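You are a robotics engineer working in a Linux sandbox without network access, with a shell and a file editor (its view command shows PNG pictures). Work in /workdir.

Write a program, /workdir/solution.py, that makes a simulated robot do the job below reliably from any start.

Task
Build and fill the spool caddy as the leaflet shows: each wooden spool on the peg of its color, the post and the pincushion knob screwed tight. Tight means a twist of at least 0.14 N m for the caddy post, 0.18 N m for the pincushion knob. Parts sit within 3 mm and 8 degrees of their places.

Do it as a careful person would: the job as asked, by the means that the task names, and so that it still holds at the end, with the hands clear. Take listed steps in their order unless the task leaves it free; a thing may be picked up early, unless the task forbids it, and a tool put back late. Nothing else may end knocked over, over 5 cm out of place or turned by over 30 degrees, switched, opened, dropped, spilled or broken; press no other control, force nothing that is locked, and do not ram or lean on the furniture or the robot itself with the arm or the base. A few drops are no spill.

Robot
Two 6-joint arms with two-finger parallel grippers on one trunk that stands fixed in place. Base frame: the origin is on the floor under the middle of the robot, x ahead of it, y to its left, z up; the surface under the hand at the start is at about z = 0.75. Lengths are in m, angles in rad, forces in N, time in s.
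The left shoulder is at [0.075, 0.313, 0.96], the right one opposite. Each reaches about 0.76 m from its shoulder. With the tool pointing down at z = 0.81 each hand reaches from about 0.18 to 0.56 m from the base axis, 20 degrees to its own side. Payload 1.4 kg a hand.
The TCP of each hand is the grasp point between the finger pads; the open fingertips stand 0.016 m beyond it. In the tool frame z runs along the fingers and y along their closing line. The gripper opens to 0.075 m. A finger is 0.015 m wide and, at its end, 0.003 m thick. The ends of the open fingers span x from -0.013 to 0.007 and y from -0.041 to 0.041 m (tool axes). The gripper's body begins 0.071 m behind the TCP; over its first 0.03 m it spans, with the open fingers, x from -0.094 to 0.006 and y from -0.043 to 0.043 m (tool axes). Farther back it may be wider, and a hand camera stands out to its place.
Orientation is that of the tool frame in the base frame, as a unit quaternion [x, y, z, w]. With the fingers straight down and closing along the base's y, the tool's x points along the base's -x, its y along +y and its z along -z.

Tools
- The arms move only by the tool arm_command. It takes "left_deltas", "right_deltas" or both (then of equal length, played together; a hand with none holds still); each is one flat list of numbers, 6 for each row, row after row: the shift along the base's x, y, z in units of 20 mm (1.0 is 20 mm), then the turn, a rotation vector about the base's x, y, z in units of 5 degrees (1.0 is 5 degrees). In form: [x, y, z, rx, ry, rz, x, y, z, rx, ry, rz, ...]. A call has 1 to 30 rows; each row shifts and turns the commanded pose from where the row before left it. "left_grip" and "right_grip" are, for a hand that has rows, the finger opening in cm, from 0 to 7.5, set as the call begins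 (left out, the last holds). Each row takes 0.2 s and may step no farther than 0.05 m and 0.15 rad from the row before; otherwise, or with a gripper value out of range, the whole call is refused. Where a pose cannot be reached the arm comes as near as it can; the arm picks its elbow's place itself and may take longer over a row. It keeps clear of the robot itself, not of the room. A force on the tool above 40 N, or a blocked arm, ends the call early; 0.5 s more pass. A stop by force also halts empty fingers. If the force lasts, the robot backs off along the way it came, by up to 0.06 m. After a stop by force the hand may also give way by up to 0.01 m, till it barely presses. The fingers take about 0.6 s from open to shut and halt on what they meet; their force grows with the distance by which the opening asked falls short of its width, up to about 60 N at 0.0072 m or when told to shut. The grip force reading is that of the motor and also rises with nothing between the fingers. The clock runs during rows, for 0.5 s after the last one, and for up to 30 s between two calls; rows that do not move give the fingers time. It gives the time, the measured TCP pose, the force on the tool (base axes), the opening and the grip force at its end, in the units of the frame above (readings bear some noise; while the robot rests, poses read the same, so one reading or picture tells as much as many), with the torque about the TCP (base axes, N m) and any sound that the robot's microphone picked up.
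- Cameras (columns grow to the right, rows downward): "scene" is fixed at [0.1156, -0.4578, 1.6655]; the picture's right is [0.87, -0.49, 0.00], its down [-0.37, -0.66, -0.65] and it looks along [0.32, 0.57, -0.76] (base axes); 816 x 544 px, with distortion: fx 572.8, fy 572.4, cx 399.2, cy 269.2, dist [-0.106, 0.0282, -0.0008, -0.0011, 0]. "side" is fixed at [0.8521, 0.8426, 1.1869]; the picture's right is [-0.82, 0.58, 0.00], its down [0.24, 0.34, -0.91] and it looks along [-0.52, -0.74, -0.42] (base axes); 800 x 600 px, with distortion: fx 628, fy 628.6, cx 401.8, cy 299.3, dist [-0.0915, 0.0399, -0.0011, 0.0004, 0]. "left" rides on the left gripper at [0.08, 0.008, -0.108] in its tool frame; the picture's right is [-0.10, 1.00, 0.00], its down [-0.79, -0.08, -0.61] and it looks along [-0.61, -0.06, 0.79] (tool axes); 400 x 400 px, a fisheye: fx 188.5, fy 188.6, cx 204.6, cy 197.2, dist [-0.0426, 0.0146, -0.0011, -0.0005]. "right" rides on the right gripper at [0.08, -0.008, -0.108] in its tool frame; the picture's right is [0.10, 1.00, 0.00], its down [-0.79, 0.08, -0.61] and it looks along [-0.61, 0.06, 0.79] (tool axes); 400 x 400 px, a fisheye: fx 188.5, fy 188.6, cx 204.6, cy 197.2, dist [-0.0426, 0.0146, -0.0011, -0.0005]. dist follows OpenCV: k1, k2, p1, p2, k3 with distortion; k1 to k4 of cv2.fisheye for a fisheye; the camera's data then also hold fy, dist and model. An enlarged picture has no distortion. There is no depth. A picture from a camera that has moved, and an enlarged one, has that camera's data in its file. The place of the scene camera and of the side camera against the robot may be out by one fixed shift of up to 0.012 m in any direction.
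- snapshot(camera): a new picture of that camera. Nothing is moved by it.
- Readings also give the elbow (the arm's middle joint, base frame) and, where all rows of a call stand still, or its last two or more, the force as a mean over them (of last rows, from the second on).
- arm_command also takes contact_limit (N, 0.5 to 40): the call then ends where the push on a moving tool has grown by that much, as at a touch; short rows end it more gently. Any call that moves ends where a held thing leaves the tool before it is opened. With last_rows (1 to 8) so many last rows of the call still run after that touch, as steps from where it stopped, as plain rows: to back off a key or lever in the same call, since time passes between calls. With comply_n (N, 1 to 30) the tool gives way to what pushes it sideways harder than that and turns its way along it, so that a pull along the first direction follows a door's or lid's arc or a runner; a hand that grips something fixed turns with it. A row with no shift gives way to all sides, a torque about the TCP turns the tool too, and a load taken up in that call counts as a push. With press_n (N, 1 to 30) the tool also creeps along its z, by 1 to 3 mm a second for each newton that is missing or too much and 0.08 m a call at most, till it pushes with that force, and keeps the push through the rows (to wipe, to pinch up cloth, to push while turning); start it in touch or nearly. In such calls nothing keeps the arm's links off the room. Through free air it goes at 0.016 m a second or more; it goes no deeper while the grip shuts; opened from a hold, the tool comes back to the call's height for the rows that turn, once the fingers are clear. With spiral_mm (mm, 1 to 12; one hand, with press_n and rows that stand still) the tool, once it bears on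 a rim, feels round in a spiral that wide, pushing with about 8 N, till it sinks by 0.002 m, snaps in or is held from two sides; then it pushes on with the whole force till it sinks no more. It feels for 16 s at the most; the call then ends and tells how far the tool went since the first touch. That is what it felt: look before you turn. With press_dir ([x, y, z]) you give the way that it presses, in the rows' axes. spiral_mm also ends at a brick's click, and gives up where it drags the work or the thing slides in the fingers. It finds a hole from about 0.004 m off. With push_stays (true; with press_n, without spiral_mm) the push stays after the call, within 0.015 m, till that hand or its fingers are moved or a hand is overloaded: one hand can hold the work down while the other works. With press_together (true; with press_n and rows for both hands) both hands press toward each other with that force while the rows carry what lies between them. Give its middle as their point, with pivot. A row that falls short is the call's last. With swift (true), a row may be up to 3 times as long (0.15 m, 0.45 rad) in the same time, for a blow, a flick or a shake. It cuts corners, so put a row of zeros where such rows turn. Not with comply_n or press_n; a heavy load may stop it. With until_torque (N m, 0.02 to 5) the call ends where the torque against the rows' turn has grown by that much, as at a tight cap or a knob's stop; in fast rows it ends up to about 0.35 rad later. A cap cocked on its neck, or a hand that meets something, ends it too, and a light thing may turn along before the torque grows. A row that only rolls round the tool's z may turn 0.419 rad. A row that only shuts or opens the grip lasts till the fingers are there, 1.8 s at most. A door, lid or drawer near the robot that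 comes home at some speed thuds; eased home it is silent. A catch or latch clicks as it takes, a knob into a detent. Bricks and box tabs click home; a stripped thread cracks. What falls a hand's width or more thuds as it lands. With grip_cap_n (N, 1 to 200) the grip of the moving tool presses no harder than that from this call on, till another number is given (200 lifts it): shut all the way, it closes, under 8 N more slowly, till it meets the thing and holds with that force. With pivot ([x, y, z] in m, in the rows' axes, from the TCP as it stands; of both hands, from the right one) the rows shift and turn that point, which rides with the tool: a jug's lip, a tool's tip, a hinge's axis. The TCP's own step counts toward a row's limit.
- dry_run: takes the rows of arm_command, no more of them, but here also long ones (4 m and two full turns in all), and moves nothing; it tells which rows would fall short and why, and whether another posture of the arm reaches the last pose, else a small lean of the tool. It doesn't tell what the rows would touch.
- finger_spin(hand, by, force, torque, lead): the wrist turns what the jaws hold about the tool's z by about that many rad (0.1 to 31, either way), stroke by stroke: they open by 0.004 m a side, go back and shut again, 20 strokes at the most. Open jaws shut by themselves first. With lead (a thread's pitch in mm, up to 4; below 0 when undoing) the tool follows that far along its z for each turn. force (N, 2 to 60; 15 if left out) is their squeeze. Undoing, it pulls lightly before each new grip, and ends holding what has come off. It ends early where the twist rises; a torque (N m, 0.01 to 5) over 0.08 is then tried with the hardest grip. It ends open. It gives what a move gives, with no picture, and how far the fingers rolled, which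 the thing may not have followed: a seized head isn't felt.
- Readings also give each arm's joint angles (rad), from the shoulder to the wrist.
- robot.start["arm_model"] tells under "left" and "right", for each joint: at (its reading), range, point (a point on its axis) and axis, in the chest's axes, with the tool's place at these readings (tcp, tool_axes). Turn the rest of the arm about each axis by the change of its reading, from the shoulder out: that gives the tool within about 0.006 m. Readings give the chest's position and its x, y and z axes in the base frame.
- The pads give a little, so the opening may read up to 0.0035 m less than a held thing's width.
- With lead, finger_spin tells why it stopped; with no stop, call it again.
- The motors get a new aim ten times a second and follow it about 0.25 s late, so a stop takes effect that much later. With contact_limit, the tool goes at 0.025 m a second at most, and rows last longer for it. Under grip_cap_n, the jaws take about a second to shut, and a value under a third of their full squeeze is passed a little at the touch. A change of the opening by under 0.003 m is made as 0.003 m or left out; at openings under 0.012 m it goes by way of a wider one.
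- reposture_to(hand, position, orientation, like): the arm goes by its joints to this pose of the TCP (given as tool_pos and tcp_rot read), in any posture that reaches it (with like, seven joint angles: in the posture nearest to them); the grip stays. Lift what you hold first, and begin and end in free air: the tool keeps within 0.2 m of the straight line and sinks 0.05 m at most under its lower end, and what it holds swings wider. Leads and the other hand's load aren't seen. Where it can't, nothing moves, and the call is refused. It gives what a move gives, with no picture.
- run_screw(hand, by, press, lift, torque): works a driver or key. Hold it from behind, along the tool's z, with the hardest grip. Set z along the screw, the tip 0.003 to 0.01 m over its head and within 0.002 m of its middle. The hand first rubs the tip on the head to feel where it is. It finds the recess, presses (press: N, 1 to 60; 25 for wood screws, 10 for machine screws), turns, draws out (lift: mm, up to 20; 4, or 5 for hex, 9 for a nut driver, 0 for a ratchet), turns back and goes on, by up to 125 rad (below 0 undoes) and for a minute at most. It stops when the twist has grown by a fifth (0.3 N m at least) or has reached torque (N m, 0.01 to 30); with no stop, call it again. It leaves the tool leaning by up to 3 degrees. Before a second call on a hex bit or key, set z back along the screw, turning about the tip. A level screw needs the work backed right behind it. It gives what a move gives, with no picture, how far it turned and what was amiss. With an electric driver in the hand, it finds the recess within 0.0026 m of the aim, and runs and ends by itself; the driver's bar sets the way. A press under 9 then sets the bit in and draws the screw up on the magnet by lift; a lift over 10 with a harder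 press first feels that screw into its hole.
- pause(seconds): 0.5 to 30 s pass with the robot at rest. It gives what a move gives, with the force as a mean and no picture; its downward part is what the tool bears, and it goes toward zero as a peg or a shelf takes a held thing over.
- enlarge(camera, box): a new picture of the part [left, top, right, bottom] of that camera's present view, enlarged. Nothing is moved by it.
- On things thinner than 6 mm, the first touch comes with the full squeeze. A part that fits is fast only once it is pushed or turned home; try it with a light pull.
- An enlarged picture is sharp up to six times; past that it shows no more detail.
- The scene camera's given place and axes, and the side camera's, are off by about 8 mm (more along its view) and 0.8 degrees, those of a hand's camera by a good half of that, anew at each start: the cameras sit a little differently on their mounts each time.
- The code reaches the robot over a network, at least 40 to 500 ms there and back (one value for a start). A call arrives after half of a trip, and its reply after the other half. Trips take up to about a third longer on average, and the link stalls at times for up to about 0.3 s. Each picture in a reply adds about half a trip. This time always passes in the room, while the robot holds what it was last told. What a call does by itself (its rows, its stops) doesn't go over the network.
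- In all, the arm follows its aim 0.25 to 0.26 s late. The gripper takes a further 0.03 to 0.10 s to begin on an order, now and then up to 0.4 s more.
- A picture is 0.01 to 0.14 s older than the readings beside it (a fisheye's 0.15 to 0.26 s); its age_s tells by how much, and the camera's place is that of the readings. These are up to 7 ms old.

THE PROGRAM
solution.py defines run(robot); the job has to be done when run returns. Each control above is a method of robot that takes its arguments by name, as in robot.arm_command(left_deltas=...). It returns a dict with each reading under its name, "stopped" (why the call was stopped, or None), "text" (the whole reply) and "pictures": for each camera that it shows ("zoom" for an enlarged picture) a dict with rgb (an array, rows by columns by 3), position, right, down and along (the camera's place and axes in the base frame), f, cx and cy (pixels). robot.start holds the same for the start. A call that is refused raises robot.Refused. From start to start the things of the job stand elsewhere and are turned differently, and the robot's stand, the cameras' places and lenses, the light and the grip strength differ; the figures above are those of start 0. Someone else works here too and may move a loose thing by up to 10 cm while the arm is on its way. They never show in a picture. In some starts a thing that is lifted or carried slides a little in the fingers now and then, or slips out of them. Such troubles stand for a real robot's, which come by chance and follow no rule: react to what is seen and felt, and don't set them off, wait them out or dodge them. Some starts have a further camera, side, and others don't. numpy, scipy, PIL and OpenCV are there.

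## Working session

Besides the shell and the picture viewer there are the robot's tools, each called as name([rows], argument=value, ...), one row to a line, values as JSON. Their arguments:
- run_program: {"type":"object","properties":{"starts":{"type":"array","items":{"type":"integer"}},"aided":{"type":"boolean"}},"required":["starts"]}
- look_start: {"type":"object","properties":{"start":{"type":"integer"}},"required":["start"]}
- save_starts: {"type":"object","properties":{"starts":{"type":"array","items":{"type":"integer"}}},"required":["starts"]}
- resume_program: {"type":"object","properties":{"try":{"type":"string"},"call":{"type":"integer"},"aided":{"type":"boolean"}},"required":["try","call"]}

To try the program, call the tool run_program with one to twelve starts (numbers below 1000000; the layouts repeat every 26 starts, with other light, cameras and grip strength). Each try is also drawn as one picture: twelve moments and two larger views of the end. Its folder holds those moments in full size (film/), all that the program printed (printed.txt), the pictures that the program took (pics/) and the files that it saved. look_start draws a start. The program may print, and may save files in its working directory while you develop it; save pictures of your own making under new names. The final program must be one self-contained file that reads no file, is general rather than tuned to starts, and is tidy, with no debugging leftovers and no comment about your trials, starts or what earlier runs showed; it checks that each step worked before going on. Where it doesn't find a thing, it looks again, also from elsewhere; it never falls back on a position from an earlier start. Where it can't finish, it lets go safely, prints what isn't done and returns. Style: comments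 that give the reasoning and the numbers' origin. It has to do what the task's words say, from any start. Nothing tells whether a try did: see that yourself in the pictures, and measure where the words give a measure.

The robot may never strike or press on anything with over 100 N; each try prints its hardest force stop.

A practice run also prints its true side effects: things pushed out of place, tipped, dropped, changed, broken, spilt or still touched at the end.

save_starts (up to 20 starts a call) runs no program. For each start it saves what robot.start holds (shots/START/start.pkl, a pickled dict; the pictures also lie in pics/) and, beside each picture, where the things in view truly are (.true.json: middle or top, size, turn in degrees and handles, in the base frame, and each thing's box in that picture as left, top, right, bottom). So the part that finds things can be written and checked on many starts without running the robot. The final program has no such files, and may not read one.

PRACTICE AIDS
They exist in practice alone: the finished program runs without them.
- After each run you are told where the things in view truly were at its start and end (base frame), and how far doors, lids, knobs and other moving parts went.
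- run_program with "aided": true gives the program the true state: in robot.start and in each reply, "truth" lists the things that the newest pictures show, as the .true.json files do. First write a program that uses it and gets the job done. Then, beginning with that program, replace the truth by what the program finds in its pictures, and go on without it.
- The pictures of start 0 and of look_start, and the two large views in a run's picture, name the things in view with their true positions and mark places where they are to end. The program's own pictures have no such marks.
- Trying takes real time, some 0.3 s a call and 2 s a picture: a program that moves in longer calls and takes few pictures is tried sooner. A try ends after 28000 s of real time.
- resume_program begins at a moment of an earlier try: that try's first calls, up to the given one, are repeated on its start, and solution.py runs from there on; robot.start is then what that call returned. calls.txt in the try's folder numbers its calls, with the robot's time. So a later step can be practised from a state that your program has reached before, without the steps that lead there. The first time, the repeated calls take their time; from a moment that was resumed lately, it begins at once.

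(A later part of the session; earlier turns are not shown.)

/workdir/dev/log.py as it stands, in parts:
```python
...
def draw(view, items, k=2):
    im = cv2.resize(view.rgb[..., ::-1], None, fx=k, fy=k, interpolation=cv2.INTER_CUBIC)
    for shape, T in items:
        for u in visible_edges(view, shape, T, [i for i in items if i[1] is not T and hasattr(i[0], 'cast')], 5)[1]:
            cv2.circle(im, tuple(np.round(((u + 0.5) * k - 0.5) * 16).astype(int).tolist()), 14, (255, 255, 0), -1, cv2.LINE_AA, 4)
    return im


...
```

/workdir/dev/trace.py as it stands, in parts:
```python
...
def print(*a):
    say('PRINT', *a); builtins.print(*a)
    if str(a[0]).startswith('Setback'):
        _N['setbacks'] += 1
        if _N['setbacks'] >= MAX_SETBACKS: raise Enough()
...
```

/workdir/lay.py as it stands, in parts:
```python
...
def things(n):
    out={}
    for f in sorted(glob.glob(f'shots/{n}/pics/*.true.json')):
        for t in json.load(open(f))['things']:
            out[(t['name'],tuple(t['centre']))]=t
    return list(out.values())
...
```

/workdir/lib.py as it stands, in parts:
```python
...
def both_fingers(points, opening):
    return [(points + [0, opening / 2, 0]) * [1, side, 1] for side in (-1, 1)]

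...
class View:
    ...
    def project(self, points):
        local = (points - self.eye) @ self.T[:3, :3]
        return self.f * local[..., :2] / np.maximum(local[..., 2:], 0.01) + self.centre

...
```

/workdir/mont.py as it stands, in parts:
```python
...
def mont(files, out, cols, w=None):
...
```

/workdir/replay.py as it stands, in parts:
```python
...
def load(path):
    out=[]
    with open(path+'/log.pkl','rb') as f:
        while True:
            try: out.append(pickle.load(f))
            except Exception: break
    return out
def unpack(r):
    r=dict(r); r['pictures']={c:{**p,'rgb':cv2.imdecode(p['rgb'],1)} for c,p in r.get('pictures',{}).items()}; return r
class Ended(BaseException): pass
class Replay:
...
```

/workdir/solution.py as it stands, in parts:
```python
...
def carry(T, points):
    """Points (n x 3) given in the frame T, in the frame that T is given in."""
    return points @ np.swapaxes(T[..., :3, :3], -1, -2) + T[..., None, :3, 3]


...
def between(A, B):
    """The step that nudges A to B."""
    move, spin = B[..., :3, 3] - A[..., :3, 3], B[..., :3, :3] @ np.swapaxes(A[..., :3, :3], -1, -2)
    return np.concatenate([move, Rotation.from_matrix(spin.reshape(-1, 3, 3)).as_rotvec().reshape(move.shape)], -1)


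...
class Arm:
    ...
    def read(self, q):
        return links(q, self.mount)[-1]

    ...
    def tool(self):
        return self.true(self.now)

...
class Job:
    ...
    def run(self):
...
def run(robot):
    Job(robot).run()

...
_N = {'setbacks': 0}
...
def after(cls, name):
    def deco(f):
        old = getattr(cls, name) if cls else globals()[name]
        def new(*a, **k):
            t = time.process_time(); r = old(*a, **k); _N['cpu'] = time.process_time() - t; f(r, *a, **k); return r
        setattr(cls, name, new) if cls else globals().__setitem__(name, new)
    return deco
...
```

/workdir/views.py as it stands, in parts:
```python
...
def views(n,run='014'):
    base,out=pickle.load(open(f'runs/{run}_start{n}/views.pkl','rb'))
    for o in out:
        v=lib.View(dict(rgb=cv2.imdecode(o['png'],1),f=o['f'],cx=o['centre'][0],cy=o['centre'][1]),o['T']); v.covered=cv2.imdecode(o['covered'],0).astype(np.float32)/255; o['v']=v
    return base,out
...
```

View /workdir/runs/018_start4/film.png

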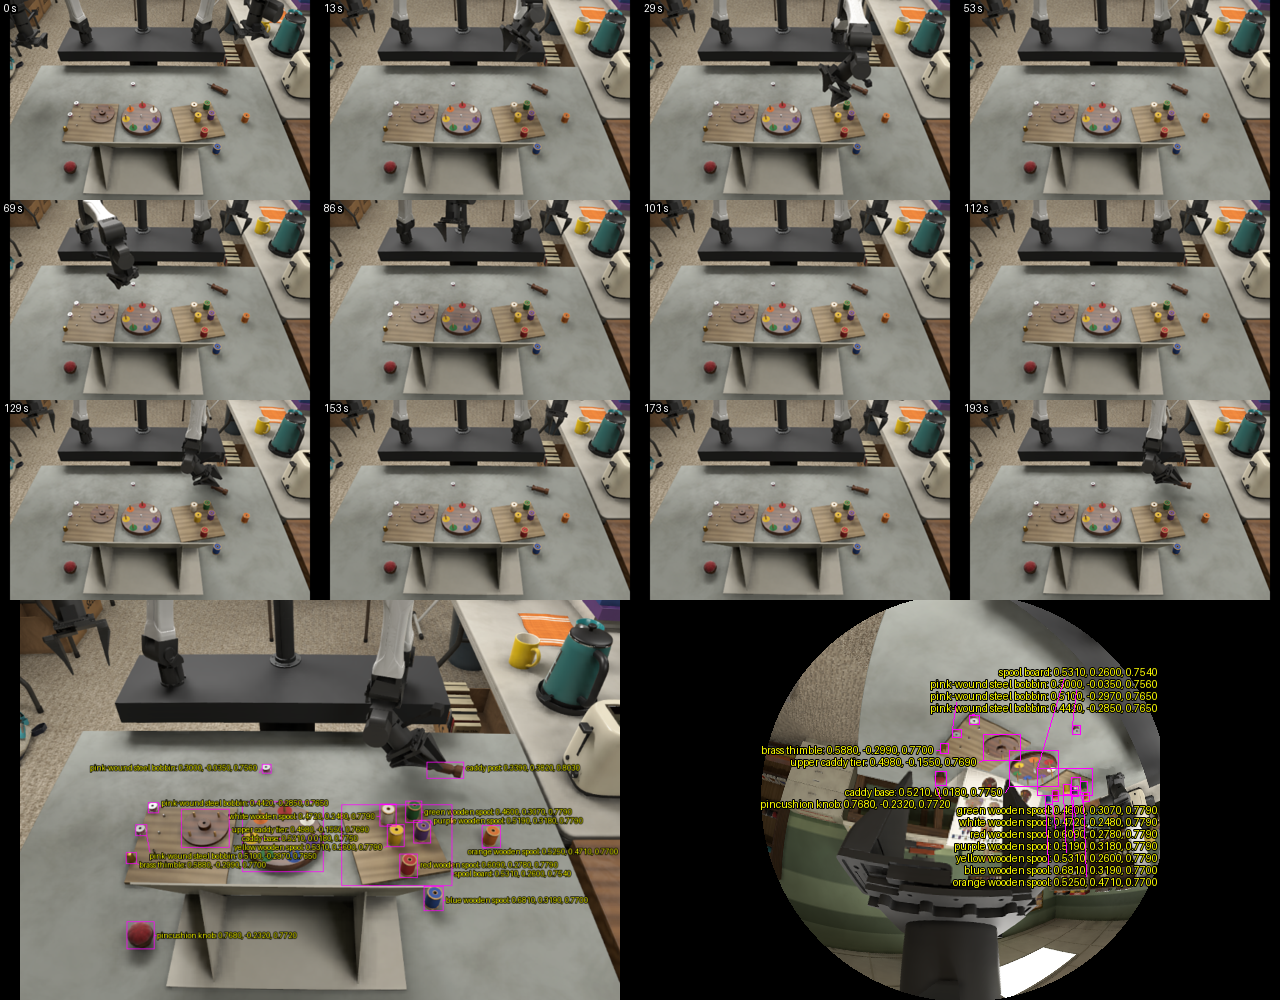

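```bash
cd /workdir && ls runs/018_start4/film | head -20; cat > pics.py <<'E'
# montage of logged pictures: pics.py run call call ...
import sys,cv2,numpy as np
from replay import *
from mont import mont
import glob
L=load(glob.glob('runs/'+sys.argv[1]+'*')[0]); ims=[]
for a in sys.argv[2:]:
    for n in (range(int(a.split('-')[0]),int(a.split('-')[1])+1) if '-' in a else [int(a)]):
        if n<len(L) and L[n][0]=='enlarge':
            im=np.ascontiguousarray(unpack(L[n][2])['pictures']['zoom']['rgb'][...,::-1]); cv2.putText(im,'%d %s'%(n,L[n][1]['camera']),(3,22),0,0.8,(0,255,255),2); ims.append(im)
mont(ims,'v/pics.png',min(len(ims),4),min(400,1400//min(len(ims),4)))
E
cat mont.py; python3 pics.py 018_start4 95 156 163; python3 - <<'E'
import cv2,glob
from mont import mont
f=sorted(glob.glob('/workdir/runs/018_start4/film/*'))
print(f[-4:])
E
```

```text
00_0s.png
01_13s.png
02_29s.png
03_53s.png
04_69s.png
05_86s.png
06_101s.png
07_112s.png
08_129s.png
09_153s.png
10_173s.png
11_193s.png
import sys, cv2, numpy as np
def mont(files, out, cols, w=None):
    ims=[cv2.imread(f) if isinstance(f,str) else f for f in files]
    if w: ims=[cv2.resize(i,(w,int(i.shape[0]*w/i.shape[1])),interpolation=cv2.INTER_AREA if w<i.shape[1] else cv2.INTER_CUBIC) for i in ims]
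    H=max(i.shape[0] for i in ims); W=max(i.shape[1] for i in ims)
    rows=(len(ims)+cols-1)//cols
    M=np.zeros((rows*H,cols*W,3),np.uint8)
    for k,i in enumerate(ims):
        M[k//cols*H:k//cols*H+i.shape[0],k%cols*W:k%cols*W+i.shape[1]]=i
    cv2.imwrite(out,M)
if __name__=='__main__':
    mont(sys.argv[4:],sys.argv[1],int(sys.argv[2]),int(sys.argv[3]) or None)
['/workdir/runs/018_start4/film/08_129s.png', '/workdir/runs/018_start4/film/09_153s.png', '/workdir/runs/018_start4/film/10_173s.png', '/workdir/runs/018_start4/film/11_193s.png']
```

View /workdir/v/pics.png

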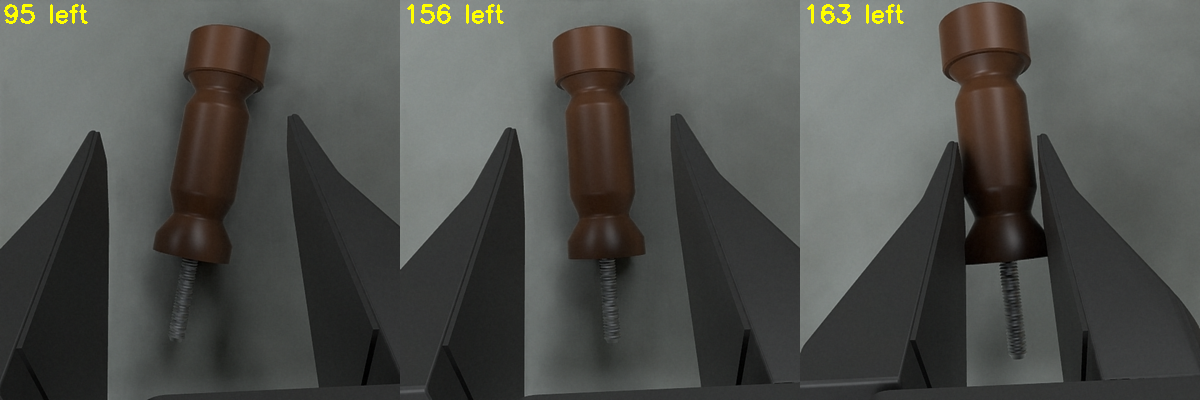

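```bash
cd /workdir && cat > rp.py <<'E'
# offline replay of a run with its own solution.py (or the present one): from rp import *; S,R=start('018_start4')
import sys,glob,types,builtins,numpy as np,cv2
from replay import *
from mont import mont
def start(run,own=True,until=None):
    path=glob.glob('runs/'+run+'*')[0]
    S=types.ModuleType('S'); sys.modules['S']=S
    exec(compile(open(path+'/solution.py' if own else 'solution.py').read(),'solution.py','exec'),S.__dict__)
    return S,Replay(path,until)
def go(S,R,quiet=True):
    if quiet: S.say=lambda *a:None
    try: S.run(R)
    except Ended as e: print(e)
    return S._N.get('job')
E
cat > t16.py <<'E'
from rp import *
S,R=start('018_start4',until=161)
@S.after(S.Job,'descend')
def _(r,s,arm,tool):
    pts=np.array([(-94,43,-71),(-94,-43,-71),(-85,50,-71),(-9,22,12),(-9,-22,12),(-35,22,-21)])*1e-3
    print('goal',(S.carry(tool,pts)[:,2]-0.75)*1000,'now',(S.carry(arm.tool,pts)[:,2]-0.75)*1000,S.between(tool,arm.tool)*S._U6,arm.force,arm.moment, tool[:3,:3].T.ravel())
go(S,R)
E
OMP_NUM_THREADS=1 python3 t16.py; python3 - <<'E'
import cv2
from mont import mont
a=cv2.imread('/workdir/runs/018_start4/film/11_193s.png'); b=cv2.imread('/workdir/start0/pics/000_side.png'); print(a.shape)
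h,w=a.shape[:2]; mont([a[int(h*.1):int(h*.55),int(w*.52):int(w*.82)], b[0:330,100:430]],'/workdir/v/a.png',2,650)
E
```

```text
goal [ 6.2   6.2  12.57  7.62  7.62 12.57] now [11.88 11.91 18.41 16.48 16.5  20.31] [ 2.06 -0.49  8.81  1.43 -0.56 -0.32] [-3.2 -2.5 18.1] [-1.68  0.95 -0.04] [ 0.27  0.65  0.71  0.93 -0.38  0.    0.27  0.65 -0.71]
Setback: the left arm was stopped: stopped in row 4 (left hand): the held thing left the tool; the commanded pose is now the measured one.
Setback: the left arm was stopped: stopped in row 6 (left hand): the force on the tool passed its limit at 40 N (the readings are from after the stop); the commanded pose is now the measured one.
goal [ 6.79  6.79 13.15  8.2   8.2  13.15] now [13.7  12.34 20.25 16.26 15.56 20.69] [ 7.74 -3.49  7.68  0.3  -1.12 -0.81] [ 1.4 -2.2 14.5] [-1.    1.07  0.3 ] [ 0.27  0.65  0.71  0.92 -0.39  0.    0.27  0.65 -0.71]
end of log at 161
(400, 640, 3)
```

View /workdir/v/a.png

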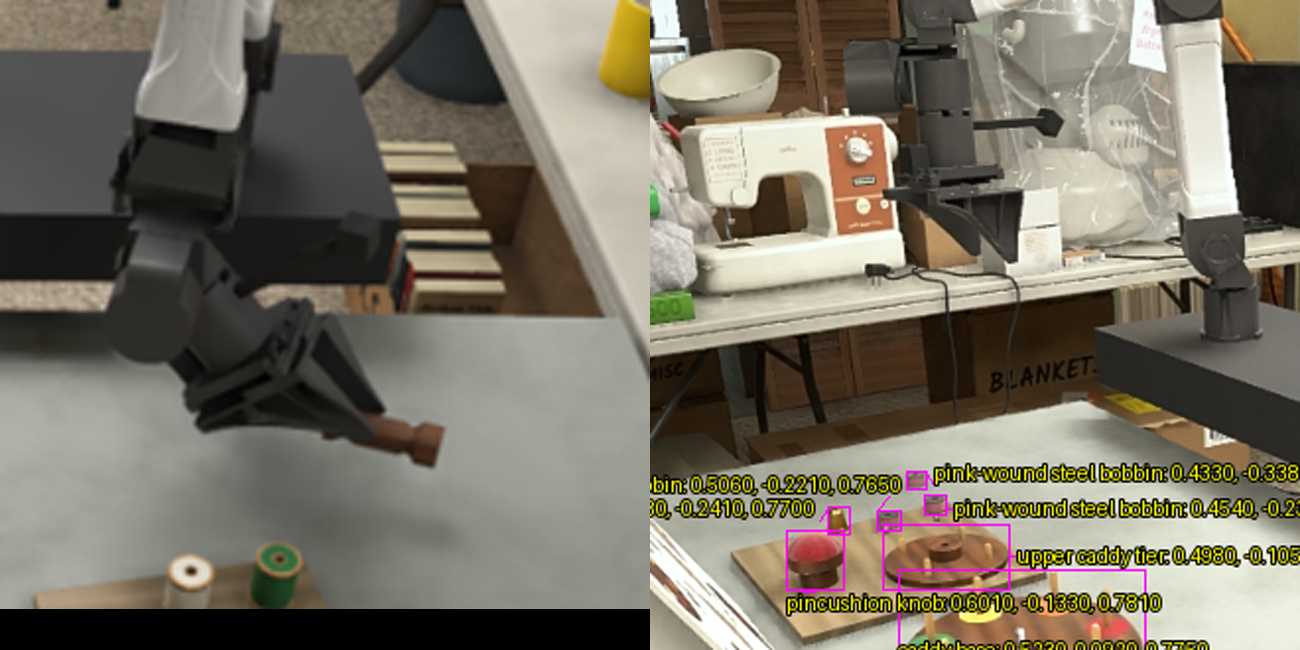

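```bash
cd /workdir && cat > t16.py <<'E'
from rp import *
S,R=start('018_start4',until=94); ims=[]
@S.after(None,'recognise')
def _(r,view,kind,near,radius,others=()):
    print(R.n-1,kind.name,(near*1000).round(),r and (round(r.support,2),round(r.seen)),'%.1f'%S._N['cpu'])
    if r and kind.colour=='white': ims.append(S.draw(view,[(kind.shape,r.T)],1))
@S.after(None,'find_boards')
def _(r,views,base):
    if R.n>30:
        for v in views: ims.append(S.draw(v,[(S.BOARD,b) for b in r]+[(S.LEAFLET,S._N['job'].world.leaflet)],1 if v.size[0]>500 else 2))
go(S,R); mont(ims,'v/a.png',3,560)
E
OMP_NUM_THREADS=1 python3 t16.py
```

```text
77 white spool [ 705. -111.  768.] None 1.7
78 orange spool [530. 480. 768.] (np.float64(0.98), 202) 0.1
79 yellow spool [530. 262. 768.] (np.float64(0.93), 219) 0.1
80 red spool [ 765. -229.  768.] None 1.8
81 thimble [ 592. -292.  768.] (np.float64(0.92), 51) 0.0
82 caddy post [330. 381. 768.] (np.float64(0.9), 190) 1.6
83 pincushion knob [ 764. -231.  768.] (np.float64(0.66), 160) 0.1
84 purple spool [518. 322. 768.] (np.float64(0.96), 215) 0.1
85 green spool [459. 310. 768.] (np.float64(0.95), 212) 0.1
86 white spool [ 810. -150.  768.] None 1.9
87 red spool [608. 280. 768.] (np.float64(0.96), 226) 0.1
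88 blue spool [686. 321. 768.] (np.float64(0.95), 223) 0.1
89 white spool [640. 328. 768.] (np.float64(0.55), 208) 1.5
90 bobbin [321. -30. 768.] (np.float64(0.69), 95) 0.0
91 upper tier [ 510. -120.  768.] (np.float64(0.79), 328) 0.7
92 bobbin [ 454. -276.  768.] (np.float64(0.77), 94) 0.0
93 bobbin [ 522. -286.  768.] (np.float64(0.75), 97) 0.0
end of log at 94
```

View /workdir/v/a.png

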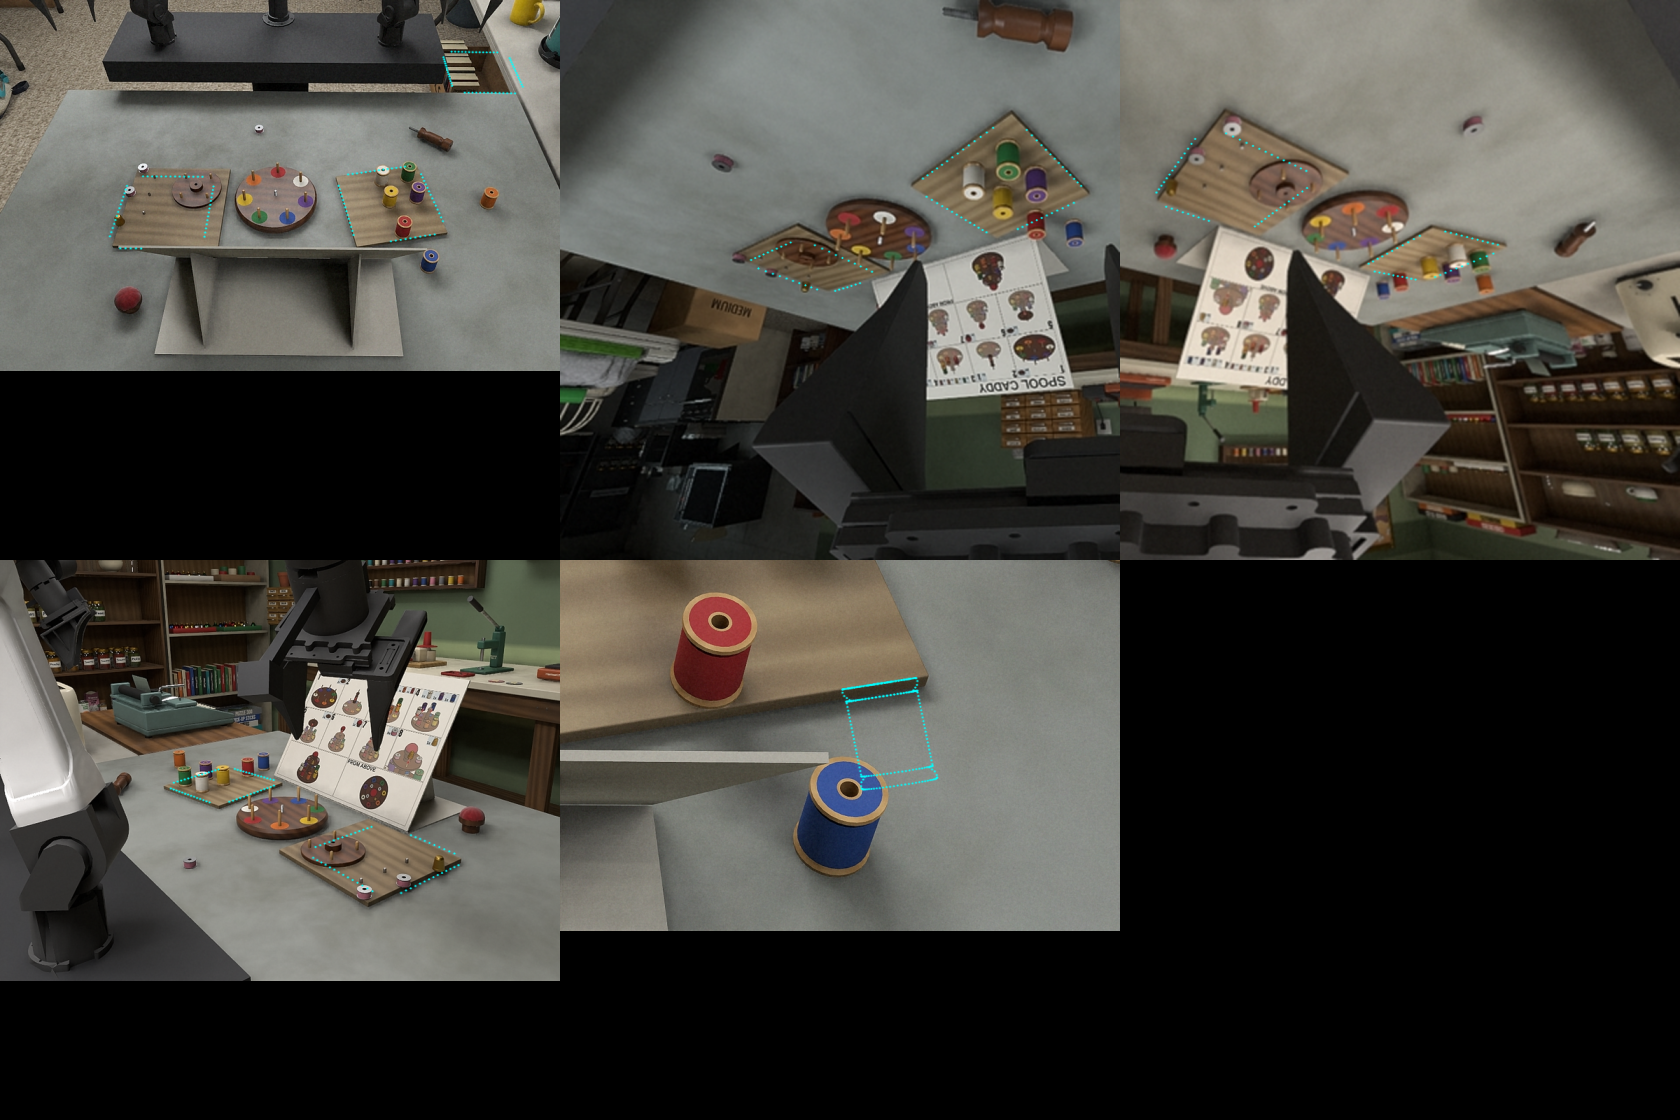

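```bash
cd /workdir && python3 - <<'E'
from lay import things
print({(t['name'],tuple(t['size'])) for n in range(16) for t in things(n) if 'board' in t['name']})
from replay import *
print({(t['name'],tuple(t['size'])) for n,k,r in load('runs/018_start4') for t in r.get('truth',[])  if 'board' in t['name']})
E
cat > t16.py <<'E'
from rp import *
S,R=start('018_start4',until=68); ims=[]
P=np.array([(6.7,19.4,-40.9),(7,26,-57),(7,26,-68),(7,0,-68),(-96,0,-57),(-96,0,-68),(-34.7,0.8,-20.9),(5,0,16),(-96,15,-60),(7,35,-60)])*1e-3
@S.after(None,'find_boards')
def _(r,views,base):
    if R.n>30:
        arm=S._N['job'].rig.arms[1]
        for v,box,k in ((views[2],(60,150,400,400),2.2),(views[3],(300,0,680,290),2.4)):
            im=cv2.resize(np.uint8(255*(v.rgb[...,::-1]/255.)**0.6),None,fx=k,fy=k,interpolation=cv2.INTER_CUBIC)
            for f in S.both_fingers(P,arm.opening):
                for i,u in enumerate(v.project(S.carry(arm.tool,f))):
                    u=tuple(int(x) for x in (u+.5)*k); cv2.circle(im,u,3,(0,255,255),-1); cv2.putText(im,str(i),u,0,0.6,(0,255,255),2)
            ims.append(im[int(box[1]*k):int(box[3]*k),int(box[0]*k):int(box[2]*k)])
go(S,R); mont(ims,'v/a.png',2)
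E
OMP_NUM_THREADS=1 python3 t16.py
```

```text
{('bobbin board', (0.21, 0.21, 0.016)), ('spool board', (0.19, 0.19, 0.009))}
{('bobbin board', (0.21, 0.21, 0.016)), ('spool board', (0.19, 0.19, 0.009))}
end of log at 68
```

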